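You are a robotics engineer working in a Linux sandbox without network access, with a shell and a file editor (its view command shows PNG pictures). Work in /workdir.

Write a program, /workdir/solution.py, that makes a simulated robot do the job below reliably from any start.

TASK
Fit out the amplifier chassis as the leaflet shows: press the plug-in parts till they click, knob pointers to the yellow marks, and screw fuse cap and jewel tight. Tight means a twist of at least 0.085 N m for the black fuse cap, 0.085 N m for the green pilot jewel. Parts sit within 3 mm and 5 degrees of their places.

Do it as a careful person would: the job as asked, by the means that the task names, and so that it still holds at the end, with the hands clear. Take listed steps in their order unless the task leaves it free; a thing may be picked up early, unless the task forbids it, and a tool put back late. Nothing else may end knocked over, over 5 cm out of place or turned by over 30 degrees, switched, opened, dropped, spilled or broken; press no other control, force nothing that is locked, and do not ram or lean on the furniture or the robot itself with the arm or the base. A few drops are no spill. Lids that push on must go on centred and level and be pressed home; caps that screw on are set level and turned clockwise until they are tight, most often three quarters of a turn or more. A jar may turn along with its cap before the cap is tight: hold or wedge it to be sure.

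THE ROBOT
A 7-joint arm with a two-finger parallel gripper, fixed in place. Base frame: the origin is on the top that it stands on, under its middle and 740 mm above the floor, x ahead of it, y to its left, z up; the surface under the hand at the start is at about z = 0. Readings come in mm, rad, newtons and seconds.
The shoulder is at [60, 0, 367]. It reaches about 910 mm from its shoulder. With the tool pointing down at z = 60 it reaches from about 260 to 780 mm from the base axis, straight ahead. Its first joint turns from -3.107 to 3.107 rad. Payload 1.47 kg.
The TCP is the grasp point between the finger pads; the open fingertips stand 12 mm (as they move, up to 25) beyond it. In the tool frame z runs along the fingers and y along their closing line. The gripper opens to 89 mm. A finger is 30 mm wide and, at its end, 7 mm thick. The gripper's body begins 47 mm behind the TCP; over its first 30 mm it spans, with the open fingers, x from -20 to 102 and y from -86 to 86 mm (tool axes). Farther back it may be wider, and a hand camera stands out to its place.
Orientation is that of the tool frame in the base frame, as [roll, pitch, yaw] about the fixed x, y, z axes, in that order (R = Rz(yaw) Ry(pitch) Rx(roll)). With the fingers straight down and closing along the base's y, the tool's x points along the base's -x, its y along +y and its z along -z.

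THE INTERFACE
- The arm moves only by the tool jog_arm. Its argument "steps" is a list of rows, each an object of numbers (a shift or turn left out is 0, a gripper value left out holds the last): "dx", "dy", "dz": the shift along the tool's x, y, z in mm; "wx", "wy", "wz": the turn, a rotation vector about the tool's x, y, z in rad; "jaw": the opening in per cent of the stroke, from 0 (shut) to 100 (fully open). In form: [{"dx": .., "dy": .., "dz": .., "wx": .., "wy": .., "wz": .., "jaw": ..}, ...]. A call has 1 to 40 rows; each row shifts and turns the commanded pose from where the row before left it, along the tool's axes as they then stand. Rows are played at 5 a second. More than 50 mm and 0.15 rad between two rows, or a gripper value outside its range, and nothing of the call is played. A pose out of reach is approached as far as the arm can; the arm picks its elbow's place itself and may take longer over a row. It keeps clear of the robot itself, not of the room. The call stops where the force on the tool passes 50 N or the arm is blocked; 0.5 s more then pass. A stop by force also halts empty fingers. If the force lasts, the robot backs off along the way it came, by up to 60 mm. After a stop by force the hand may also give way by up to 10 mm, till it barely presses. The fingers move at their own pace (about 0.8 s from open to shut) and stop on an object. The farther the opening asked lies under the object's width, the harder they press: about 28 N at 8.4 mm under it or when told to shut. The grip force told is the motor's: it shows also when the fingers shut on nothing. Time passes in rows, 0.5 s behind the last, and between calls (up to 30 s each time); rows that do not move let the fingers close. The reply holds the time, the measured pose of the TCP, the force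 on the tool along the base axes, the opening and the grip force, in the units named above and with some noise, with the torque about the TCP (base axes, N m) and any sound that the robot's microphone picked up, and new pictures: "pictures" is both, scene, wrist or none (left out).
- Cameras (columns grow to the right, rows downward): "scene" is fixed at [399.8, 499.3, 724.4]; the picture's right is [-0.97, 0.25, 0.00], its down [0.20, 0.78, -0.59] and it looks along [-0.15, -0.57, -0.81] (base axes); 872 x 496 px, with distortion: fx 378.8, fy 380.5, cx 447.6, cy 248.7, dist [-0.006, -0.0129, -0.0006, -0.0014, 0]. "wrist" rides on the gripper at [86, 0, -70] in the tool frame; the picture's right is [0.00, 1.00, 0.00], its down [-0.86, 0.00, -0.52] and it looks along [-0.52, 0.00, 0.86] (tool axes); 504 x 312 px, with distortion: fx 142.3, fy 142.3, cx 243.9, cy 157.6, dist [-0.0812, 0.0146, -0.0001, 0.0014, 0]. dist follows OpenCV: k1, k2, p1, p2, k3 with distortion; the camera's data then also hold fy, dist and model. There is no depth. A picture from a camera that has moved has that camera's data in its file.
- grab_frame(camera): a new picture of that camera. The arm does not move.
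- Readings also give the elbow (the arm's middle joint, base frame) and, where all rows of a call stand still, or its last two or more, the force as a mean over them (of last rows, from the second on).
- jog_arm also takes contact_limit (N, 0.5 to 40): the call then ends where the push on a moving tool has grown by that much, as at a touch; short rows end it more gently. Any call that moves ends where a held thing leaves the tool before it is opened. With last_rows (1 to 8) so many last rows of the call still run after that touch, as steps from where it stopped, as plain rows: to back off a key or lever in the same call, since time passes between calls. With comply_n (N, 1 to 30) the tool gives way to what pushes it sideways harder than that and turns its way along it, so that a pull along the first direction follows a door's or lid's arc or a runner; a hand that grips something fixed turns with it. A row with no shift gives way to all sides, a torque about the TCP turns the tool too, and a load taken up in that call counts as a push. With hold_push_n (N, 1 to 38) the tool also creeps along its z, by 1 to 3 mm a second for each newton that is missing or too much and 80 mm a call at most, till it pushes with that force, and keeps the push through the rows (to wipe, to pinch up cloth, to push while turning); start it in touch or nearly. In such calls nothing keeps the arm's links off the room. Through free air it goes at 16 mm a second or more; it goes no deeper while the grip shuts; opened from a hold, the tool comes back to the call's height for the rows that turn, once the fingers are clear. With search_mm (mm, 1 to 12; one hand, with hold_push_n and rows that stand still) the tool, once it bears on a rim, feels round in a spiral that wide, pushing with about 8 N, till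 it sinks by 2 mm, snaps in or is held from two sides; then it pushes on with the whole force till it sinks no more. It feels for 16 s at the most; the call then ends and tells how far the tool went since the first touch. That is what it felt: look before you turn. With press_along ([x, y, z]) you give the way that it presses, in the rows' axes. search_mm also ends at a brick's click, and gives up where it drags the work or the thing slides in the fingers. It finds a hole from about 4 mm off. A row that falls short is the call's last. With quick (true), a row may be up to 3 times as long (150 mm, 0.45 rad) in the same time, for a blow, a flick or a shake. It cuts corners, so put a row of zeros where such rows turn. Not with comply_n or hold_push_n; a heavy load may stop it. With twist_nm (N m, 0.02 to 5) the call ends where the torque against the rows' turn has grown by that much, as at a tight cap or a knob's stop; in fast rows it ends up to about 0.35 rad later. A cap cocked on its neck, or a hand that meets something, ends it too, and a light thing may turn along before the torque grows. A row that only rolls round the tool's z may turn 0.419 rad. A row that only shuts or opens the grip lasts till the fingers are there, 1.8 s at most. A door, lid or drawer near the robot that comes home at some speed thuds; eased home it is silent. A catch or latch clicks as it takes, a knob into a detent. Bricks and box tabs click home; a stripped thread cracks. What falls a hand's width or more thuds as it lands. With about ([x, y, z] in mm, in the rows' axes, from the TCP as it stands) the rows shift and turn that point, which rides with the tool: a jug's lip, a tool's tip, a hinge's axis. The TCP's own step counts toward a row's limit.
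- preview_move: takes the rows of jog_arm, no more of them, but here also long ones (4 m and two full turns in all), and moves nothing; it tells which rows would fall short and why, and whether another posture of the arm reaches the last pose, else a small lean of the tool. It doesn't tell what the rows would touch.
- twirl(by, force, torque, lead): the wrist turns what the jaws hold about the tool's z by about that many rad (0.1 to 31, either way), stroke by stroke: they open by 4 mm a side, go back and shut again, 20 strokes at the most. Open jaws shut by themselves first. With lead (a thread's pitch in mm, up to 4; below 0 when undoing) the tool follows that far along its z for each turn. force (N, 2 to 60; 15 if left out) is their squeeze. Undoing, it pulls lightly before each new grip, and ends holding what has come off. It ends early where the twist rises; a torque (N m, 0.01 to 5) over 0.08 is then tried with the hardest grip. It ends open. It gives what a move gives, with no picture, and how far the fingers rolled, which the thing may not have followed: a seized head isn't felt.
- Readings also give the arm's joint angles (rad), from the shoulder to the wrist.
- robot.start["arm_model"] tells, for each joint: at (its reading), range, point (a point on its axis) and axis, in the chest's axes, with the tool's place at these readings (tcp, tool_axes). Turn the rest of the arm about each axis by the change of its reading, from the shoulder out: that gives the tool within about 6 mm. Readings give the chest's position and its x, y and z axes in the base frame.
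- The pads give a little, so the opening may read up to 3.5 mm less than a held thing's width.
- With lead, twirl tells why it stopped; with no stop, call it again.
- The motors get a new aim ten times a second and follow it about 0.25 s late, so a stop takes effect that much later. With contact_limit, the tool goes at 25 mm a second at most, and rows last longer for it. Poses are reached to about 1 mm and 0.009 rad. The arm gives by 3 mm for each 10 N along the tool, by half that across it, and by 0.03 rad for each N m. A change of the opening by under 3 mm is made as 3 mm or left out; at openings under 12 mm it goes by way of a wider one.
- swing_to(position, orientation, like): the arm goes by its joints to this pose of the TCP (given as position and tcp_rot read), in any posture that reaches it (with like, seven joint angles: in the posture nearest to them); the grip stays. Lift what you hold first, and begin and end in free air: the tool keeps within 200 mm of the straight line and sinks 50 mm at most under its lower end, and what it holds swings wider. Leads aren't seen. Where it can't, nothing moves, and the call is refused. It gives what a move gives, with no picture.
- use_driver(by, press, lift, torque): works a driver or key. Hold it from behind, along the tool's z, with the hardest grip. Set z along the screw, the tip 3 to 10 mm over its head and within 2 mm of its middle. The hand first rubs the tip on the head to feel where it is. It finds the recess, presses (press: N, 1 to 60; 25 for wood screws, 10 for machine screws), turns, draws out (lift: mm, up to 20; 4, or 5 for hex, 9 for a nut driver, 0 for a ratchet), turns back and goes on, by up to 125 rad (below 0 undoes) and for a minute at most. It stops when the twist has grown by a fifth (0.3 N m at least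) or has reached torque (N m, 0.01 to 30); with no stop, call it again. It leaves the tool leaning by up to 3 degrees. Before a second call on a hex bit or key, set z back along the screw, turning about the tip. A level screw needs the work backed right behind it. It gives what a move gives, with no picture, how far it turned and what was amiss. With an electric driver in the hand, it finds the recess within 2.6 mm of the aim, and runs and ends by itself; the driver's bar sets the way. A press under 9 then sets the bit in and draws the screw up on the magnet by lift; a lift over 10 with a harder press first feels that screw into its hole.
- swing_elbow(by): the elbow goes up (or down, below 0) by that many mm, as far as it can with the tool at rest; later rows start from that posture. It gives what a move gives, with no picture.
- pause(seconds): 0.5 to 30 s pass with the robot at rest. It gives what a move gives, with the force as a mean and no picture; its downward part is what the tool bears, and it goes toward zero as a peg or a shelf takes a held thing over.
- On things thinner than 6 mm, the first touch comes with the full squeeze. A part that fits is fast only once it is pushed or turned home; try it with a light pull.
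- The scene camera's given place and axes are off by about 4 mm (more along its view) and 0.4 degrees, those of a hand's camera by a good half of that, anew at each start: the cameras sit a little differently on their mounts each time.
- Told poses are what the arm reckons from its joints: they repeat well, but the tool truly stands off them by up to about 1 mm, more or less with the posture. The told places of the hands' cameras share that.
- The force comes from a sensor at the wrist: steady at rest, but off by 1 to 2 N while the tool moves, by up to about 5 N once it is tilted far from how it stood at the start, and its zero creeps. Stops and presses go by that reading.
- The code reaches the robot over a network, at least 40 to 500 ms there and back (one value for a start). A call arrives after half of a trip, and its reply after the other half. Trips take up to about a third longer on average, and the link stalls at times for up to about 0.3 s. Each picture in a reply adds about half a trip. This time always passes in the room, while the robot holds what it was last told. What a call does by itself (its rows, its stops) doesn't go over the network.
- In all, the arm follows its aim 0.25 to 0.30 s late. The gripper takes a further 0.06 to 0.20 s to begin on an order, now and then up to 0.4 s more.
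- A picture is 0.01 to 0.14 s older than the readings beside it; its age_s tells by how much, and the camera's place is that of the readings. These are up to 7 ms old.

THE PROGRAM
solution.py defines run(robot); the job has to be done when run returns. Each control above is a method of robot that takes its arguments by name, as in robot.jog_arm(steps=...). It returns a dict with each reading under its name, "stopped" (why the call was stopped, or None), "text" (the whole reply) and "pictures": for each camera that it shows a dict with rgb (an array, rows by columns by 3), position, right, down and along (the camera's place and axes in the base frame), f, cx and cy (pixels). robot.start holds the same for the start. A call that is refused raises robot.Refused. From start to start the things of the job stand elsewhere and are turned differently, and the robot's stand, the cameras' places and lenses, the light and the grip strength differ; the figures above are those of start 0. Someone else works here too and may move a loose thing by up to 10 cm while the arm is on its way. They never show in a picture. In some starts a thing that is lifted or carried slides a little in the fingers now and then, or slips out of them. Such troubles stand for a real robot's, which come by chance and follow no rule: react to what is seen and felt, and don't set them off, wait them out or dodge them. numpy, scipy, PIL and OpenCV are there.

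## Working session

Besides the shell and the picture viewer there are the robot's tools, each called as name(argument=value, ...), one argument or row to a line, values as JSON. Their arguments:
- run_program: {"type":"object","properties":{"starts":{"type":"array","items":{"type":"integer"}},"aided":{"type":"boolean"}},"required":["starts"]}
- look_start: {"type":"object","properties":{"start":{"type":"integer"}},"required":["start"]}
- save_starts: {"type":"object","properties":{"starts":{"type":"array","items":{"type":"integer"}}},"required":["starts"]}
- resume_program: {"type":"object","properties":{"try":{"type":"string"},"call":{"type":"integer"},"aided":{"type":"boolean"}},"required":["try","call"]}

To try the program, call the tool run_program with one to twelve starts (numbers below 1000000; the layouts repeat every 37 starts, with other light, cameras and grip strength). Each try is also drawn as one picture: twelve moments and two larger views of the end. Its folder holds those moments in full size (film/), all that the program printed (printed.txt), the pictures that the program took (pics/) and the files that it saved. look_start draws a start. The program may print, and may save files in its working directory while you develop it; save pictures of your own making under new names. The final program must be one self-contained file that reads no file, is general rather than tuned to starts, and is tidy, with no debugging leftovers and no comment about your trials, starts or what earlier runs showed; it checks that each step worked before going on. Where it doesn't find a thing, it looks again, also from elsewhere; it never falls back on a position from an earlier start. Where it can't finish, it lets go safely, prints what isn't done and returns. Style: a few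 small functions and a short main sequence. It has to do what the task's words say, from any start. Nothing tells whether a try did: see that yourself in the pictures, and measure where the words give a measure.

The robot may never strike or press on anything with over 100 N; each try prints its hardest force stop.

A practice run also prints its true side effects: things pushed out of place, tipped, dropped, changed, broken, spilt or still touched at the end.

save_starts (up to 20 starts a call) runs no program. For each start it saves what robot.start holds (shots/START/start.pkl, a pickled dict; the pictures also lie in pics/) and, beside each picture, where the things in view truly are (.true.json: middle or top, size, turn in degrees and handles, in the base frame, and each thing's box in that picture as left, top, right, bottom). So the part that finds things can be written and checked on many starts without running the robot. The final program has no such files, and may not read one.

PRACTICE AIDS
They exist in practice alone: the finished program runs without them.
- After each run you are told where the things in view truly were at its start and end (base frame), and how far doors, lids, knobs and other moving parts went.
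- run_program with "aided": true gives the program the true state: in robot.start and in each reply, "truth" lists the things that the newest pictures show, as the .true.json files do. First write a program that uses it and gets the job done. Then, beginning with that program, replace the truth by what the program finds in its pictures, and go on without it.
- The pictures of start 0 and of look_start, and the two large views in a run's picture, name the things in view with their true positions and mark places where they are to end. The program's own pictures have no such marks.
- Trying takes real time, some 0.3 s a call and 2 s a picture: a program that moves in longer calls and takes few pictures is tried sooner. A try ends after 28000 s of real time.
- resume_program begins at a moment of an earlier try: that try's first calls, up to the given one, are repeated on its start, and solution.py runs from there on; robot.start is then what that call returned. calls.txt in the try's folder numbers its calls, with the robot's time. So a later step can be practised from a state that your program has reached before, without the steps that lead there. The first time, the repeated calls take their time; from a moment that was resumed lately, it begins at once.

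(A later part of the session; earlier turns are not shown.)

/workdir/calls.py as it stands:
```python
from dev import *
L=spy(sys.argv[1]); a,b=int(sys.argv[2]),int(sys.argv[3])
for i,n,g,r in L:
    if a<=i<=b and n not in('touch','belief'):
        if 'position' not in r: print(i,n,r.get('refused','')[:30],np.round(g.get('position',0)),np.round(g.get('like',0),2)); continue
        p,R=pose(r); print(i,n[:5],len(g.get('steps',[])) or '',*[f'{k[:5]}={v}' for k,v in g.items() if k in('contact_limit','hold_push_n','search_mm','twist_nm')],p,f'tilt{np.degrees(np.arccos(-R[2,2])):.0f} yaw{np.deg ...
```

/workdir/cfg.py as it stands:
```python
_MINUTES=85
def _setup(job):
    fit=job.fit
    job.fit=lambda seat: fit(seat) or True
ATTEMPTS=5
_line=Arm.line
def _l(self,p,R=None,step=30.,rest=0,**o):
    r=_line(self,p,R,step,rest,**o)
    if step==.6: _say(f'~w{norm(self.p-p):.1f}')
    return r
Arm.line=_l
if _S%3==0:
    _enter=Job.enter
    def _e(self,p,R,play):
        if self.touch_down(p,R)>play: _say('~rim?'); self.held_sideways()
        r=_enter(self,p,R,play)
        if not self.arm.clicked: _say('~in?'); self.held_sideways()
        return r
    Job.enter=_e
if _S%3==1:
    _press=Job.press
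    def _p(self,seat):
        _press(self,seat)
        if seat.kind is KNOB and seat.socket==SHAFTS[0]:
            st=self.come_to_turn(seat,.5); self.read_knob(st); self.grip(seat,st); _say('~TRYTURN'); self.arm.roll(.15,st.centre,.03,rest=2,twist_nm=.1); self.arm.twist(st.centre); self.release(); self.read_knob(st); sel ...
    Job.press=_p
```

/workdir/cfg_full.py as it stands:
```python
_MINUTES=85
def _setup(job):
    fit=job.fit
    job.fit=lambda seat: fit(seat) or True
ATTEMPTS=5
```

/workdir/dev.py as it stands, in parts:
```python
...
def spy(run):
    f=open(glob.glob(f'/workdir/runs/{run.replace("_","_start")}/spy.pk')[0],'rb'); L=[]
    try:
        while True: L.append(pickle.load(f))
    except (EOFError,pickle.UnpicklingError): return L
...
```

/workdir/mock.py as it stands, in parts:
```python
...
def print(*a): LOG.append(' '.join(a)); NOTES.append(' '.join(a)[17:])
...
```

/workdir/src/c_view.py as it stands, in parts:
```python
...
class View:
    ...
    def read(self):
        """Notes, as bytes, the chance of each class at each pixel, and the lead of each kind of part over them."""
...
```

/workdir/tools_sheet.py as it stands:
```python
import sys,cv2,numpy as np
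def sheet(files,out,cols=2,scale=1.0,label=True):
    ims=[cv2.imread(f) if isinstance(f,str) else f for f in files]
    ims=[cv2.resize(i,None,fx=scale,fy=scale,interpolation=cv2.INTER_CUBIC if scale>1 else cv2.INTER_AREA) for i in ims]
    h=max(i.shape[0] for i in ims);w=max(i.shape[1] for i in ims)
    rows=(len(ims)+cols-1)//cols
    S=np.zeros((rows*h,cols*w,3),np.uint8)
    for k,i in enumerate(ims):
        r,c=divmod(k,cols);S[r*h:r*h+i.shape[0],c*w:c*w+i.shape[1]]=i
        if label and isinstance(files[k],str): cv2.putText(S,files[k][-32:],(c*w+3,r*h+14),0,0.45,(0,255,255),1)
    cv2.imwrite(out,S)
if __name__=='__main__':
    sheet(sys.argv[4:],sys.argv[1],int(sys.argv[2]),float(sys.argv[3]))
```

```bash
cd /workdir; cat src/h_plan.py; cat spy.py; cat ed.py; cat tr.sh
```

```text
# ---------------------------------------------------------------- choosing holds

TRANSIT = 235.0
LEANS = 0, -7, 7, -14, 14, -22, 22, -30, 30
ROLLS = np.arange(24) * np.pi / 12


class Hold(SimpleNamespace):
    """Poses p, R of the tool in the frame of a part of some kind whose foot is at the origin and whose axis is z.
    width is what the jaws will find, opening theirs on the way in, and risk tells how poor each hold is."""

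    def __getitem__(self, index):
        return Hold(**{name: value[index] if np.ndim(value) else value for name, value in vars(self).items()})

    def on(self, foot, axes):
        """The tool's poses for a part with this foot and these axes."""
        return foot + dot(axes, self.p[..., None, :]), axes @ self.R

    def load(self):
        """The held part as balls in the tool frame."""
        return carried(Part(self.kind, UP * self.kind.length / 2).balls(), -self.p @ self.R, self.R.T)

    def descent(self, p):
        """The points by which the TCP comes down to p: one in easy reach over everything, one right above p, and p."""
        outward = (p - SHOULDER) * (1, 1, 0)
        easier = np.clip(np.clip(norm(outward), 190, 680) - norm(outward), -80, 50)
        return p + UP * (TRANSIT - p[..., 2:]) + unit(outward) * easier[..., None], p + self.kind.rise * UP, p

    def gap(self, p, R, solids):
        """Clearance of the hand at these poses, shut or open, and on its way down to them."""
        shape, p, R = p.shape[:-1], p.reshape(-1, 3), R.reshape(-1, 3, 3)
        gap, (top, above, _) = np.full(len(p), 12.0), self.descent(p)
        path = [p, p + 15 * UP, above, above + (top - above) / 4, above + (top - above) / 2]
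        for opening, at in [(self.opening, at) for at in path] + [(round(np.min(self.width)), p)]:
            live = gap > -2
            gap[live] = np.minimum(gap[live], hand_clearance(opening, at[live], R[live], solids + [TABLE], 12))
        return gap.reshape(shape)

    def reach(self, arm, p, R, solids, further=()):
        """The posture in which to begin the way down to a pose and on through further ones, and its cost."""
        return arm.posture_for([(at, R) for at in self.descent(p)] + list(further), solids, self.opening)

    def centred(self, part, p, R, solids):
        """A tight pose shifted and turned a little to where the fingers have most room, and their clearance."""
        def room(x):
            at, turned = p + x * (1, 1, 0), turn(2, x[..., 2]) @ R
            own = hand_clearance(self.opening, at, turned, part.solids())
            return np.minimum(self.gap(at, turned, solids), own + 1) - 0.15 * norm(x * (1, 1, 20))

        x = climb(room, np.zeros((1, 3)), vec(1.2, 1.2, 0.04), 8, 20)[0][0]
        p, R = p + x * (1, 1, 0), turn(2, x[2]) @ R
        return p, R, self.gap(p, R, solids)

    def clear_of_part(self):
        own = Part(self.kind, UP * self.kind.length / 2).solids()
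        return self[hand_clearance(self.opening, self.p, self.R, own) > 2]


def holds_across(kind, leans, shifts, heights, margin):
    """Holds that close across the part's axis. The fingers lean from it, with the camera on the upper side if
    the lean is positive, and their tips stand at a shift from it and a height over the foot."""
    lean, shift, height = grid(np.radians(leans), shifts, heights).T
    tips, R = np.c_[shift, 0 * shift, height], turn(1, np.pi + lean)
    levels = np.arange(0.25, kind.length, 0.5)
    radii = np.interp(levels, *kind.corners.T)
    points = np.outer(levels, UP) + vec(0, 0.55, -0.55)[:, None, None] * np.outer(radii, (1, 0, 0))
    x, z = (np.float32(np.tensordot(axis, points, (1, 2)) - dot(tips, axis)[:, None, None]) for axis in (R[..., 0], R[..., 2]))
    inset = np.minimum(PAD_WIDTH / 2 - np.abs(x), np.minimum(-z, z + PAD_LENGTH))
    widest = (((inset > -2) * np.float32(radii)).max(2) * vec(1, 0.83, 0.83)).max(1)
    touch = (inset[:, 0] > 1.5) & (radii > widest[:, None] - 0.9)
    risk = 12 / (touch.sum(1) + 4) + 0.25 * np.maximum(8 - (inset[:, 0] * touch).max(1), 0) + 0.13 * (12 - margin)
    risk += 0.015 * np.abs(touch @ (levels - kind.length / 2)) / np.maximum(touch.sum(1), 1)
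    holds = Hold(kind=kind, opening=2 * kind.radius + margin, p=tips - fingertip(2 * widest)[:, None] * R[:, :, 2], R=R,
                 width=2 * widest, risk=risk, shift=shift, height=height)
    return holds[touch.any(1) & (widest > 0.72 * kind.radius)].clear_of_part()


def holds_endwise(kind, margin):
    """Holds from end to end, askew by up to 24 degrees."""
    ends = kind.corners[[1, -2], 1]
    flip, skew, shift, depth = grid([0, np.pi], np.radians(np.arange(-24, 25, 4)), np.arange(-8, 9, 2),
                                    np.arange(4 - 0.8 * ends.min(), kind.radius, 3)).T
    R = frame(vec(-1, 0, 0), vec(0, 1, 0)) @ turn(2, flip + skew)
    width = kind.length * np.cos(skew) + ends.sum() * np.abs(np.sin(skew))
    p = UP * kind.length / 2 + shift[:, None] * R[:, :, 0] + (depth - fingertip(width))[:, None] * R[:, :, 2]
    inset = np.minimum(depth + 0.8 * ends.min(), PAD_WIDTH / 2 - np.abs(shift) - kind.length / 2 * np.abs(np.sin(skew)))
    risk = 1 + 0.25 * np.maximum(8 - inset, 0) + 2 * np.abs(skew) + 0.1 * (14 - margin)
    holds = Hold(kind=kind, opening=min(kind.length + margin, FULL_OPENING), p=p, R=R, width=width, risk=risk)
    return holds[(inset > 1.5) & (width < holds.opening - 5)]


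@functools.cache
def fitting_holds(kind, lean):
    """Sets of holds from above, or with this lean, in which a part can be fitted."""
    sets = [holds_across(kind, [lean], np.arange(-7.5, 8, 2.5), kind.grip + vec(0, 2, 4, 6), margin) for margin in (12, 6)]
    for holds in sets:
        holds.risk += 0.12 * np.abs(holds.shift) + 0.1 * (holds.height - kind.grip)
    return sets


@functools.cache
def moving_holds(kind, upright):
    """Sets of holds in which a part can be put down, upright or lying. Each tells the tilt at which it is let go,
    from which it settles, and the height of its foot then."""
    leans = np.outer([1, -1], [0, 15, 25, 33, 40, 47, 54, 62, 75, 90, 105, 120, 130, 140, 150]).ravel()
    sets = [holds_across(kind, leans, np.arange(-12.5, 13, 2.5), np.linspace(-4, kind.length + 4, 15), margin)
            for margin in (12, 6)] + [holds_endwise(kind, margin) for margin in (14, 8) if not upright]
    slack = max(np.arctan2(kind.corners[1, 1], kind.length / 2) - 0.38, 0) if upright else 0.35
    for holds in (sets := [holds for holds in sets if len(holds.p)]):
        options = []
        for off in slack * np.linspace(-1, 1, 9):
            for tilt in [off] if upright else [kind.tilt + off, -kind.tilt - off]:
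                axes = turn(1, tilt)
                foot = UP * (kind.drop(axes[:, 2]) - axes[2, 2] * kind.length / 2)
                p, R = holds.on(foot, axes)
                gap = hand_clearance(holds.opening, p, R, [TABLE])
                fall = np.clip(2.5 - gap, 0, 12 * slack)
                risk = strain(R, gap + fall + 1) / 2 + 0.3 * fall + 1.5 * abs(off)
                options.append([risk, 0 * fall + tilt, foot[2] + fall])
        options = np.array(options)
        risk, holds.tilt, holds.rest = np.take_along_axis(options, options[:, :1].argmin(0)[None], 0)[0]
        holds.risk += risk
    return [holds[holds.risk < 5] for holds in sets if (holds.risk < 5).any()]


def strain(R, gap):
    """How risky a pose of the hand is, by its tilt and its clearance."""
    return np.where((gap > 1.2) & (R[..., 2, 2] < -0.33), 1.5 * (1 + R[..., 2, 2]) ** 2 + 4 / (np.maximum(gap, 0) + 0.5), np.inf)


def pickups(arm, part, sets, solids, whim):
    """Yields ways to take a part where it is, about the safest first: risk, hold and the tool's pose."""
    axes, found = frame(part.axis, UP + SKEW / 1000) @ turn(2, ROLLS), []
    for holds in sets:
        p, R = holds.on(part.at(0), axes[:, None])
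        rolls, index = np.nonzero((R[..., 2, 2] < -0.33) & (np.abs(R[..., 2, 1]) < 0.3))
        p, R = p[rolls, index], R[rolls, index]
        gap = holds.gap(p, R, solids)
        risk = holds.risk[index] + strain(R, np.maximum(gap, 1.3)) + np.maximum(1.3 - gap, 0) + 8 * np.abs(R[:, 2, 1])
        risk[gap < (1.2 if part.axis[2] > 0.9 else -2)] = np.inf
        found += [(risk[i], holds[index[i]], p[i], R[i], gap[i])
                  for i in thinned(R.reshape(-1, 9), -risk, 0.15, 30) if risk[i] < 9]
    for risk, hold, p, R, gap in sorted(found, key=lambda way: way[0] + whim()):
        if hold.reach(arm, p, R, solids)[0] is not None:
            if gap < 3 and part.axis[2] < 0.9:
                p, R, gap = hold.centred(part, p, R, solids)
            if gap > 1.2:
                yield risk, hold, p, R


def placements(arm, hold, feet, axes, solids):
    """Of some poses of a held part, the indices of those that the hand can give it, best first."""
    p, R = hold.on(feet, axes)
    risk = strain(R, hold.gap(p, R, solids))
    for i in np.flatnonzero(risk < np.inf):
        risk[i] += hold.reach(arm, p[i], R[i], solids)[1] / 3
    return [i for i in risk.argsort() if risk[i] < np.inf]


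def set_downs(arm, hold, spots, solids):
    """Yields, for each spot where it can be done, the part as it will rest there, and the tool's pose."""
    kind, axes = hold.kind, turn(2, ROLLS[::2]) @ turn(1, hold.tilt)
    for spot in spots:
        feet = spot + UP * hold.rest - axes[..., 2] * (1, 1, 0) * kind.length / 2
        for i in placements(arm, hold, feet, axes, solids)[:1]:
            axis = UP if abs(hold.tilt) < 1 else unit(axes[i, :, 2] * (1, 1, 0)) * np.sin(kind.tilt) + UP * np.cos(kind.tilt)
            yield Part(kind, spot + UP * kind.drop(axis), axis), *hold.on(feet[i], axes[i])


def plan_move(arm, part, upright, spots, solids, whim):
    """The safest way to put a part down at a free spot, upright or so that it can be stood up next.
    Gives the risk, the hold, the tool's poses for taking and for putting down, and the part as it will be."""
    for risk, hold, *take in itertools.islice(pickups(arm, part, moving_holds(part.kind, upright), solids, whim), 5):
        for goal, *put in itertools.islice(set_downs(arm, hold, spots, solids), 3):
            sequel = 0 if upright else plan_move(arm, goal, True, spots, solids, whim)[0]
            if sequel < np.inf:
                return max(risk, sequel), hold, take, put, goal
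    return (np.inf,)


def plan_fit(arm, part, foot, solids, whim):
    """The safest way to take an upright part such that it can be set with its foot at this point:
    the hold and the tool's pose, or None."""
    for lean in LEANS:
        sets = []
        for holds in fitting_holds(part.kind, lean):
            p, R = holds.on(foot, turn(2, ROLLS[::2, None]))
            risk = strain(R, holds.gap(p, R, solids))
            for row, i in enumerate(risk.argmin(1)):
                if risk[row, i] < np.inf and holds.reach(arm, p[row, i], R[row, i], solids)[0] is None:
                    risk[row] = np.inf
            sets.append(Hold(**vars(holds) | {"risk": holds.risk + np.sort(risk, 0)[:2].mean(0)}))
        for _, hold, *take in itertools.islice(pickups(arm, part, sets, solids, whim), 4):
            if placements(arm, hold, foot, turn(2, ROLLS), solids):
                return hold, take
    return None


def plan_stroke(arm, kind, foot, angle, solids, whim):
    """How to turn a part in its socket by this angle, or by as much of it as there is room for: the hold,
    the posture in which to come down, the tool's pose at the beginning, and the angle."""
    ways = []
    for lean, share in itertools.product(LEANS, (1, 0.6, 0.35, 0.2)):
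        cost = 0.05 * abs(lean) + 1 / share
        if any(way[0] < cost + 4 for way in ways):
            continue
        axes = turn(2, ROLLS[:, None] + np.linspace(0, share * angle, 5))
        holds = fitting_holds(kind, lean)[0]
        holds = holds[np.argsort(holds.risk + 0.2 * np.abs(holds.shift))[:12]]
        p, R = holds.on(foot, axes[:, :, None])
        risk = holds.risk + strain(R, holds.gap(p, R, solids)).max(1)
        for row, i in enumerate(risk.argmin(1)):
            if risk[row, i] < risk.min() + 1.5:
                start, *further = zip(p[row, :, i], R[row, :, i])
                q, effort = holds[i].reach(arm, *start, solids, further)
                if q is not None:
                    ways.append((cost + risk[row, i] + effort / 3 + whim(), holds[i], q, *start, share * angle))
    if not ways:
        raise Trouble(f"there is no room to turn the {kind.name}")
    return min(ways, key=lambda way: way[0])[1:]

import pickle as _pickle, time as _time, sys as _sys, os as _os, resource as _res, traceback as _tb
np.set_printoptions(precision=1,suppress=True,linewidth=170)
_S=int(_os.getcwd().split('start')[-1]); _N=[-1]; _T0=_time.time()
_OUT=open('trace.txt','w',buffering=1); _PK=open('spy.pk','wb'); _JOB=[]
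exec(open('/workdir/cfg.py').read())
class _Limit(BaseException): pass
def _say(*a): print(f'[{_N[0]}]',*a,file=_OUT)
def _keep(name,a,r,**more):
    r=dict(r,**more); r.pop('text',None)
    if r.get('pictures'): r['pictures']={k:dict(v,rgb=cv2.imencode('.png',v['rgb'])[1]) for k,v in r['pictures'].items() if k=='wrist'}
    _pickle.dump((_N[0],name,a,r),_PK); _PK.flush()
def _belief(s): return ([(p.kind.name,p.middle,p.axis,p.sureness) for p in s.loose],[(p.kind.name,p.middle,p.axis) for p in s.fitted],s.bench and s.bench.chassis.pose)
class _Spy:
    def __init__(s,robot): s._r=robot; s.start=robot.start; s.Refused=robot.Refused; _N[0]+=1; _keep('start',{},robot.start)
    def __getattr__(s,name):
        def call(**a):
            if _time.time()-_T0>60*_MINUTES: raise _Limit
            _N[0]+=1
            try: r=getattr(s._r,name)(**a)
            except s.Refused as e: _keep(name,a,{'refused':str(e)}); _say('REFUSED',name,'' if 'no way' in str(e) else str(e)[:150]); raise
            more=dict(mount=_JOB[0].scene.mount,load=_JOB[0].arm.load,why=[_sys._getframe(k).f_code.co_name for k in(2,3,4,5)],belief=_belief(_JOB[0].scene)) if name=='grab_frame' else {}
            _keep(name,a,r,wall=_time.time()-_T0,**more); st=r.get('stopped') or ''
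            if 'out of reach' in r['text']: _say('~SHORT')
            if 'search_mm' in a: _say('~search',a['search_mm'],np.array(r.get('the tool went since the first touch',0)),r.get('heard',''),'' if 'sank and bears' in st else st[:70])
            elif 'twist_nm' in a: _say(f"~F{norm(vec(*r['contact_force'][:2])):.0f}",'STOP' if st else '',r.get('heard',''))
            elif r.get('heard') or st and 'as much as was asked' not in st: _say('~' if not st and r['heard']=='snap' else '##',r.get('heard',''),st[:90],*([np.array(r['position'])] if st else []))
            return r
        return call
def _d(x):
    if isinstance(x,Part): return f'<{x.kind.name} {x.middle} {"up" if x.axis[2]>.999 else np.round(x.axis,2).tolist()} s{x.sureness:.2f} v{getattr(x,"vote",0):.1f}>'
    if isinstance(x,Seat): return f'[{x.kind.name} {x.socket}]'
    if isinstance(x,Hold): return f'(lean {np.degrees(np.arctan2(x.R[2,0],-x.R[2,2])):.0f} w{x.width:.1f} o{x.opening:.0f} s{getattr(x,"shift","end")} h{getattr(x,"height",0):.0f} r{x.risk:.1f})'
    if isinstance(x,np.ndarray) and x.shape==(3,3): return f'tilt{np.degrees(np.arccos(-x[2,2])):.0f}'
    if isinstance(x,float): return f'{x:.3f}'
    return str(x)
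def _trace(cls,*names):
    for name in names:
        def wrapper(self,*a,_f=getattr(cls,name),_n=name,**k):
            if _n in('take','put','fit','make_room'): _say(_n,*map(_d,a))
            if _n in('insert','press','screw','align','tighten'): _say('~'+_n)
            try: r=_f(self,*a,**k)
            except Trouble as e:
                if not hasattr(e,'said'): e.said=1; _say('!!',_n,e)
                raise
            if _n=='survey': _say('survey',self.bench.chassis.pose.round(3).tolist(),np.round(self.bench.scores,2).astype(float).round(2).tolist(),len(self.loose),*('\n      '+_d(p) for p in self.loose))
            elif _n=='examine': _say('examine',_d(r))
            elif _n=='held_sideways': _say(f'~SIDE{int(r)}')
            elif _n=='pointer': _say(f'~ptr{np.degrees(r):.1f}')
            elif _n=='touch_down': _say(f'~T{r:.1f}'); _keep('touch',{},dict(aim=a[0],p=self.arm.p,R=self.arm.R))
            elif _n=='come_to_socket': _say(f'~sh{norm(r):.1f}')
            elif _n=='come_to_turn': _say(f'~stroke{r.angle:.2f}',_d(r.R))
            if _n in('survey','examine'): _keep('belief',{},dict(belief=_belief(self)))
            return r
        setattr(cls,name,wrapper)
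_trace(Job,'take','put','fit','insert','press','screw','align','make_room','come_to_socket','touch_down','feel_top','fetch','recover','tighten','come_to_turn','held_sideways')
_retreat=Arm.retreat
Arm.retreat=lambda self: _say('~retreat') or _retreat(self)
_trace(Scene,'survey','examine','pointer')
_bear=Arm.bear
def _b(self,force,p,R):
    r=_bear(self,force,p,R); d=self.p-p
    if force: _say(f'~{d[2]:.1f}/{self.force[2]:.0f}'+(f'(d{norm(d[:2]):.1f})' if norm(d[:2])>1.5 else ''))
    return r
Arm.bear=_b
_twist=Arm.twist
def _t(self,c): r=_twist(self,c); _say(f'~{100*r:.0f}'); return r
Arm.twist=_t
_init=Job.__init__
def _new(self,robot): _init(self,robot); _JOB.append(self); _setup(self)
Job.__init__=_new
_run=run
def run(robot):
    global print
    _p=print
    try: _run(_Spy(robot))
    except _Limit: _say('!! LIMIT'); print('LIMIT')
    except Exception: _say('!! CRASH',_tb.format_exc()); print('CRASH')
    finally: _say('end',f'{(_time.time()-_T0)/60:.0f} min, cpu {_time.process_time():.0f} s, rss {_res.getrusage(0).ru_maxrss//1024} MB')
def sub(f,a,b):
    f='src/'+f if not f.startswith(('src/','/')) and f[1]=='_' else f
    s=open(f).read(); assert s.count(a)==1,(f,a,s.count(a)); open(f,'w').write(s.replace(a,b))
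def between(f,a,b,new):
    f='src/'+f if not f.startswith(('src/','/')) and f[1]=='_' else f
    s=open(f).read(); i=s.index(a); j=s.index(b,i) if b else len(s); open(f,'w').write(s[:i]+new+s[j:])
#!/bin/bash
grep -v '^      <' $1 | python3 -c "
import sys,re
out=''
for l in sys.stdin:
    l=re.sub(r'\s+',' ',l.rstrip()); m=re.match(r'\[\d+\] ~ ?(.*)',l.replace('REFUSED swing_to','~R'))
    out+=' '+m[1] if m else '\n'+l[:${2:-200}]
print(out)"
```

```bash
cd /workdir; cp -r src old/src10; cp cfg_full.py cfg.py; for d in runs/034_*; do echo "== $d"; ./tr.sh $d/trace.txt 100 | awk '/fit \[pilot bulb/{f=1} /fit \[jewel/{f=0} f' | grep -E "insert|press" | sed 's/.*insert/insert/' | cut -c1-330; done
```

```text
== runs/034_start86
insert sh0.0 T11.3 search 3 [ 2.1 -0.4 0.1] -0.3/10 snap -1.0/17
== runs/034_start87
insert R sh0.0 T10.9 rim? w0.6 w3.5 SIDE0 T9.7 search 3 [-1.6 1.7 -0.3] in? w3.4 w4.0 SIDE1 -0.3/7 -0.5/14 snap -1.5/18
== runs/034_start88
insert sh0.2 T11.2 search 3 [-1.1 -3. 0.1] -0.3/9 -0.4/17 -1.2/25 press T2.0 1.7/8 1.6/17 1.3/22 0.8/31 0.5/40 0.5/44
[995] !! press the pilot bulb doesn't go home
== runs/034_start89
insert R R sh0.0 T10.8 search 3 [ 1.4 -0.4 0. ] -0.2/10 snap -1.3/17
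== runs/034_start90
insert sh0.0 T2.1 T2.1 in? w3.5 w3.6 SIDE1 -0.1/6 -0.2/15 -0.3/20 -1.0/25 press T2.0 1.7/6 1.5/13 1.5/20 1.3/28 snap 0.3/32
== runs/034_start91
insert sh0.0 T1.7 -0.2/6 -0.3/14 snap -1.4/17
== runs/034_start92
insert R R R sh0.0 T11.4 search 3 [ 0.6 -2.1 -0.1] -0.1/6 0.0/14 -0.1/21 -0.2/24 press T2.6 2.2/7 2.0/13(d1.6) 1.9/17 1.8/24 1.6/30 snap 0.6/34
== runs/034_start93
insert sh0.0 T8.3 rim? w3.9 w2.8 SIDE1 T2.1 in? w3.8 w3.3 SIDE1 -0.1/10 snap -1.2/15
== runs/034_start94
insert sh0.0 T11.2 search 3 [ 2. -0.2 -10.9] snap
== runs/034_start95
insert sh0.3 T2.0 -0.2/7 -0.4/13 snap -1.5/17
== runs/034_start96
== runs/034_start97
insert sh0.0 T9.4 search 3 [ 2. -0.6 0. ] -0.2/10 -0.4/21 snap -1.6/24
```

```bash
cd /workdir; cat mock.py; cat dev.py | head -60
```

```text
# kinematic stand-in for the robot, with oracle perception: tests planning and routing only
import sys,collections,copy
exec(open('/workdir/dev.py').read())
START=pickle.load(open(sorted(glob.glob('shots/*/start.pkl'))[0],'rb'))
STAT=collections.Counter(); LOG=[]
class Mock:
    class Refused(Exception): pass
    def __init__(s):
        s.start=START; s.q=vec(*START['joint angles']); s.lim=np.array(START['arm_model']['range']).T; s.open=88.9; s.width=0; s.n=0
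    def reply(s):
        p,R,_=forward(s.q); s.n+=1
        return {'joint angles':s.q.tolist(),'position':p.tolist(),'tcp_rot':Rotation.from_matrix(R).as_euler('xyz').tolist(),'opening':s.open,'contact_force':[0,0,0],'ft_torque':[0,0,0],'stopped':None,'text':s.text}
    def jog_arm(s,steps,about=None,**o):
        p,R,_=forward(s.q); s.text=''; c=vec(*(about or (0,0,0)))
        for r in steps:
            if 'jaw' in r: s.open=max(r['jaw']*.889,s.width)
            if 'dx' not in r: continue
            R2=R@rotation(vec(r['wx'],r['wy'],r['wz'])); p=p+R@(c+vec(r['dx'],r['dy'],r['dz']))-R2@c; R=R2
            for _ in range(8):
                p1,R1,_=forward(s.q); e=np.r_[(p-p1)/300,rotvec(R@R1.T)]
                if norm(e)<5e-4: break
                J=jacobian(s.q); w=np.clip(np.minimum(s.q-s.lim[0],s.lim[1]-s.q)/.3,.02,1)
                dq=w*(J.T@np.linalg.solve((J*w)@J.T+1e-4*np.eye(6),e)); s.q=np.clip(s.q+dq*min(1,.3/norm(dq)),s.lim[0]+.02,s.lim[1]-.02)
            else:
                if norm(e)>.01: s.text='out of reach'; STAT['short']+=1; break
        return s.reply()
    def swing_to(s,like,**o): STAT['legs']+=1; STAT['rad']+=norm(s.q-like); s.q=vec(*like); s.text=''; return s.reply()
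def world(s): return pickle.load(open(f'data/{s}_bench.pk','rb')),labs(s)[0]
class View:
    mount=np.zeros(6)
    def __init__(s,pic=None):
        if pic: s.told_p=vec(*pic['position']); s.told_R=vec(pic['right'],pic['down'],pic['along']).T
class Search:
    def __init__(s,views,bench,known=()): s.known=known; STAT['1view']+=len(views)<2
    def find(s,kind,count,area):
        P=[p for p in TRUE if p.kind is kind and p not in s.known and norm((area-p.middle)[:,:2]).min()<8]
        return sorted(P,key=lambda p:norm((area.mean(0)-p.middle)[:2]))[:count]
rough_chassis=lambda v:BENCH.chassis
fit_chassis=lambda v,*a,**k:(BENCH.chassis,30)
_Bench=Bench
Scene.mask=lambda s,v:v; Scene.snap=lambda s:View(); Scene.shows=lambda *a:True
PTR=[]
def _ptr(s,v,top): return PTR.pop() if PTR else 0.
Scene.pointer=_ptr
def wrapf(cls,name):
    def deco(g): f=getattr(cls,name); setattr(cls,name,lambda *a,**k:g(f,*a,**k))
    return deco
@wrapf(Job,'take')
def _(f,j,part,hold,p,R):
    j.arm.robot.width=hold.width; 
    LOG.append(f'take {part.kind.name} {part.middle.round()} tilt{np.degrees(np.arccos(-R[2,2])):.0f}')
    try: f(j,part,hold,p,R)
    finally:
        if j.taken: TRUE.remove(part)
    STAT['takes']+=1
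    if DROP and CHANCE.random()<DROP: drop(j,part)
def scatter(j,kind,near,sd):
    for _ in range(999):
        a=heading(CHANCE.uniform(0,7))*np.sin(kind.tilt)+UP*np.cos(kind.tilt); m=near*(1,1,0)+sd*CHANCE.normal(size=3)*(1,1,0); x=BENCH.chassis.take(m)
        lv=float(BENCH.level(m)); new=Part(kind,m+UP*(kind.drop(a)+(lv if lv in(0,18,52) else 999)),a)
        if abs(x[0])<600 and -200<x[1]<200 and new.middle[2]<99 and clearance(new.balls()+(0,0,1,0),j.scene.solids())>-1: return new
def drop(j,part):
    new=scatter(j,part.kind,part.middle+CHANCE.random()*(BENCH.chassis.at(0,0,0)-part.middle),50); TRUE.append(new); STAT['drops']+=1
    LOG.append(f'drop {new.middle.round()} {BENCH.chassis.take(new.middle).round()}'); j.arm.robot.width=0; j.arm.robot.open=0; raise Trouble('dropped')
@wrapf(Job,'put')
def _(f,j,part,*a,**k):
    try: f(j,part,*a,**k)
    finally:
        if not j.taken: TRUE.append(part)
@wrapf(Job,'let_go')
def _(f,j): j.arm.robot.width=0; f(j)
def _touch(j,p,R): j.arm.go(p,R); return 0.
Job.touch_down=_touch
def _bear(j,most,p,R): j.arm.clicked=most>20
Job.bear_down=_bear
@wrapf(Job,'grip')
def _(f,j,*a): j.arm.robot.width=j.way_out[0].width; f(j,*a); j.arm.robot.width=0
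@wrapf(Job,'align')
def _(f,j,*a): PTR[:]=[1.,-2.]; f(j,*a)
def _screw(j,seat):
    st=j.come_to_turn(seat,-2.); j.grip(seat,st); j.arm.roll(st.angle,st.centre,.08); j.release(); j.grip(seat,st); j.release(); j.come_away(); j.feel_top(seat); j.come_away()
Job.screw=_screw
@wrapf(Arm,'route')
def _(f,arm,goal,solids):
    t=time.time(); r=f(arm,goal,solids); STAT['routes']+=1; STAT['troute']+=time.time()-t
    if not r: STAT['noroute']+=1; FAIL.append((arm.q,goal,solids,arm.opening,arm.load))
    return r
@wrapf(Arm,'retreat')
def _(f,arm): STAT['retreat']+=1; f(arm)
FAIL=[]; DROP=float(os.environ.get('DROP',0)); _print=print
def print(*a): LOG.append(' '.join(a)); NOTES.append(' '.join(a)[17:])
def sim(s,seed=0):
    global BENCH,TRUE,Bench,CHANCE,NOTES,JOB
    Bench=_Bench; BENCH,TRUE=world(s); Bench=lambda *a:BENCH; CHANCE=np.random.default_rng(seed); STAT.clear(); NOTES=[]; LOG.clear(); t=time.time()
    for p in TRUE:
        if p.axis[2]>.98: p.axis=UP
    r=Mock(); JOB=j=Job(r); bad=[]
    for x in j.seats:
        if not j.fit(x): bad.append(x.kind.name); break
    _print(s%37,f'{time.time()-t:.0f}s calls {r.n}',{k:round(float(v)) for k,v in STAT.items() if v},'FAILED' if bad else '',*bad,*[f'\n     {n}x {k}' for k,n in collections.Counter(NOTES).items() if 'dropped' not in k],flush=True)
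    if bad and DROP: _print('      ',[l for l in LOG if l.startswith('drop')][-1:])
if __name__=='__main__':
    for s in (STARTS[int(sys.argv[1])::2] if len(sys.argv)==2 else map(int,sys.argv[2:])): sim(s,int(os.environ.get('SEED',0)))
    pickle.dump(FAIL,open(f'data/fail{sys.argv[1]}.pk','wb'))
import pickle,sys,json,time,glob,os
for f in sorted(glob.glob('/workdir/src/[a-z]_*.py')): exec(compile(open(f).read(),f,'exec'))
from tools_sheet import sheet as tile
np.set_printoptions(precision=2,suppress=True,linewidth=170)
def truth_of(log):
    th={}
    for n,r in log:
        for t in r.get('truth',[]): th[(t['name'],tuple(t['centre']))]=t
    return list(th.values())
CAM_P=vec(86,0,-70); CAM_R=np.array([[0,1,0],[-.857,0,-.515],[-.515,0,.857]]).T
def wview(pic,opening=88.9,mount=np.zeros(6)):
    v=View(pic,mount); R=v.told_R@CAM_R.T; p=v.told_p-R@CAM_P
    v.hide(carried(hand_balls(opening),p,R)); v.clear[int(v.project(p+R@vec(31,0,-48))[1]):]=0
    for s in STAND: v.clear[v.outline(s.hull(),2)]=0
    return v
def crop(v,c,half=30,res=.25,label=None):
    c=np.asarray(c,float); F=frame(c-v.p,np.cross(UP,c-v.p)); g=np.arange(-half,half,res)
    P=c+g[None,:,None]*-F[:,0]+g[:,None,None]*-F[:,1]
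    uv=v.project(P).astype(np.float32)
    im=cv2.remap(v.rgb,uv,None,cv2.INTER_CUBIC).clip(0,255).astype(np.uint8)[...,::-1].copy()
    cv2.putText(im,label or f'{norm(c-v.p):.0f} el{np.degrees(np.arcsin(-F[2,2])):.0f}',(2,12),0,.45,(0,255,255)); return im
def ortho(v,c,half=50,res=.4):
    g=np.arange(-half,half,res); P=np.asarray(c,float)+g[None,:,None]*vec(1,0,0)-g[:,None,None]*vec(0,1,0)
    im=cv2.remap(v.rgb,v.project(P).astype(np.float32),None,cv2.INTER_CUBIC).clip(0,255).astype(np.uint8)[...,::-1].copy()
    n=len(g)//2; cv2.drawMarker(im,(n,n),(0,255,255),0,8); return im
def load(s,run='022'):
    log=pickle.load(open(f'runs/{run}_start{s}/log.pkl','rb'))
    V=[wview(r['pictures']['wrist'],r['tool'][2],mount=log[-1][1]['mount']) for n,r in log if n!='start']
    T=truth_of(log); c=[t for t in T if 'chassis' in t['name']][0]
    ch=fit_chassis(V[:5],Place(*c['centre'][:2],np.radians(c['yaw'])),(9,4,2.5))[0]
    return V,ch,T
GOOD=[0,1,2,4,5,6,7,8,9,10]
ALL=[OUTPUT_VALVE]*2+[RECTIFIER_VALVE]+[CAPACITOR]*2+[PREAMP_VALVE]*3+[CAN]*3+[LINK_PLUG,CARTRIDGE,FUSE_CAP,BULB,JEWEL]+[KNOB]*4
def tkind(t):
    for k in ALL[::-1]:
        if t['name'].endswith(k.name): return k
def draw(v,parts,scale=1):
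    im=cv2.resize(v.rgb[...,::-1],None,fx=scale,fy=scale,interpolation=cv2.INTER_CUBIC)
    for p in parts:
        if norm(p.middle-v.p)>450: continue
        px=(v.project(p.hull())+.5)*scale-.5; cv2.polylines(im,[cv2.convexHull(np.int32(px*16))],True,(0,255,0),1,cv2.LINE_AA,4)
        t=np.int32((v.project(p.at(p.kind.length))+.5)*scale); cv2.circle(im,tuple(t.tolist()),2,(255,0,255),-1); cv2.putText(im,p.kind.name[:3],(int(t[0])+8,int(t[1])),0,.4,(0,255,255))
    return im
def area_of(ch): return ch.put(grid(np.arange(-620,620,5),np.arange(-280,300,5),[0]))
def labels(s,run='022'):
    out=[]
    for n,m,a,t in pickle.load(open(f'runs/{run}_start{s}/labels.pkl','rb')):
        out.append(Part([k for k in ALL if k.name==n][0],m,a)); out[-1].true=t
    return out
STARTS=[s for s in range(37,74) if s!=72]
def data(s,read=False):
    d=pickle.load(open(f'/workdir/data/{s}.pkl','rb')); V=[]
    for x in d['views']: v=View.__new__(View); v.__dict__.update(x); V.append(v); read and v.read()
    return V,Place(*d['ch']),d['T']
KIND={k.name:k for k in ALL}
def labs(s):
    d=pickle.load(open(f'/workdir/data/{s}_labels.pkl','rb')); P=[]
    for n,m,a,t in d['parts']: P.append(Part(KIND[n],m,a)); P[-1].true=t
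    return P,d
def save_labs(s,P,d):
```

```bash
cd /workdir; sed -n 60,200p dev.py | grep -A12 "def spy"; export OMP_NUM_THREADS=1 OPENBLAS_NUM_THREADS=1; cat > t40.py <<'E'
exec(open('dev.py').read())
for run in '034_88','034_90','034_92','034_86','034_89':
    L=spy(run); last=None
    print(run)
    for n,name,a,r in L:
        for t in r.get('truth',[]) if isinstance(r,dict) else []:
            if t['name'].endswith('bulb') and t['centre']!=last and t['centre'][2]>40: last=t['centre']; print('  ',n,{k:v for k,v in t.items() if k!='box'})
E
python3 t40.py; python3 calls.py 034_88 975 996
```

```text
def spy(run):
    f=open(glob.glob(f'/workdir/runs/{run.replace("_","_start")}/spy.pk')[0],'rb'); L=[]
    try:
        while True: L.append(pickle.load(f))
    except (EOFError,pickle.UnpicklingError): return L
def pose(r): return vec(*r['position']),Rotation.from_euler('xyz',r['tcp_rot']).as_matrix()
def picview(r):
    pic=dict(r['pictures']['wrist']); pic['rgb']=cv2.imdecode(pic['rgb'],1); v=View(pic,r.get('mount',np.zeros(6))); return v
034_88
034_90
034_92
034_86
034_89
975 jog_a 8 searc=3 hold_=11 [241.9 -41.4  94.9] tilt1 yaw46 F [0.9, 0.0, 1.3] op 10.8 stopped in row 8: it sank and bears again, or is held from t 
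976 jog_a 3 [242.1 -41.2  94.6] tilt1 yaw45 F [2.0, 2.4, 8.7] op 10.8  
977 jog_a 3 [242.4 -41.3  94.5] tilt0 yaw45 F [0.6, 0.8, 17.5] op 10.8  
978 jog_a 3 [241.7 -40.8  93.7] tilt0 yaw45 F [1.2, 1.2, 25.5] op 10.8  
979 jog_a 3 [241.3 -40.4  96.6] tilt0 yaw45 F [2.0, -2.8, -0.3] op 10.8  
980 jog_a 1 [240.9 -39.4  96.4] tilt0 yaw45 F [1.7, -0.1, -0.2] op 22.9  
981 jog_a 8 [241.3 -38.8 134.8] tilt0 yaw45 F [0.9, -0.4, -0.5] op 22.9  
982 jog_a 5 [246.2 -38.5 234.7] tilt0 yaw45 F [0.8, 0.2, -0.1] op 22.9  
983 jog_a 1 [246.2 -38.5 234.5] tilt0 yaw45 F [0.9, -0.1, -0.1] op 0.0  
984 swing  [246.2 -38.5 234.5] tilt0 yaw45 F [1.3, -0.1, -0.1] op 0.0   [ 1.49  0.81 -2.17  2.72 -2.4  -1.09  1.09] 
985 jog_a 5 [243.6 -36.6 142.8] tilt0 yaw45 F [1.2, 0.0, -0.7] op 0.0  
986 jog_a 31 conta=2.5 [243.6 -36.2 102.4] tilt0 yaw45 F [0.9, 0.0, 0.9] op 0.0 stopped in row 29: the force on the tool changed by as much  
987 jog_a 3 [243.2 -36.6 102.1] tilt0 yaw45 F [1.2, 0.5, 7.6] op 0.0  
988 jog_a 3 [243.4 -37.3 102. ] tilt0 yaw45 F [0.9, 1.7, 16.2] op 0.0  
989 jog_a 3 [243.4 -37.8 101.7] tilt0 yaw45 F [0.9, 1.4, 21.4] op 0.0  
990 jog_a 3 [243.8 -38.1 101.2] tilt0 yaw45 F [1.0, -0.2, 30.4] op 0.0  
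991 jog_a 3 [244.3 -37.8 100.9] tilt0 yaw45 F [1.0, -0.4, 39.4] op 0.0  
992 jog_a 3 [244.1 -38.1 100.9] tilt0 yaw45 F [2.6, -1.0, 43.7] op 0.0  
993 jog_a 3 [243.3 -36.6 104.1] tilt0 yaw45 F [0.7, 0.0, -0.2] op 0.0  
994 jog_a 8 [243.3 -36.4 141.8] tilt0 yaw45 F [1.3, 0.0, -0.4] op 0.0  
995 jog_a 5 [246.1 -38.2 235.8] tilt0 yaw45 F [1.2, 0.1, -0.2] op 0.0  
996 jog_a 1 [246.2 -38.3 235.7] tilt0 yaw45 F [1.1, 0.1, -0.3] op 88.9  
```

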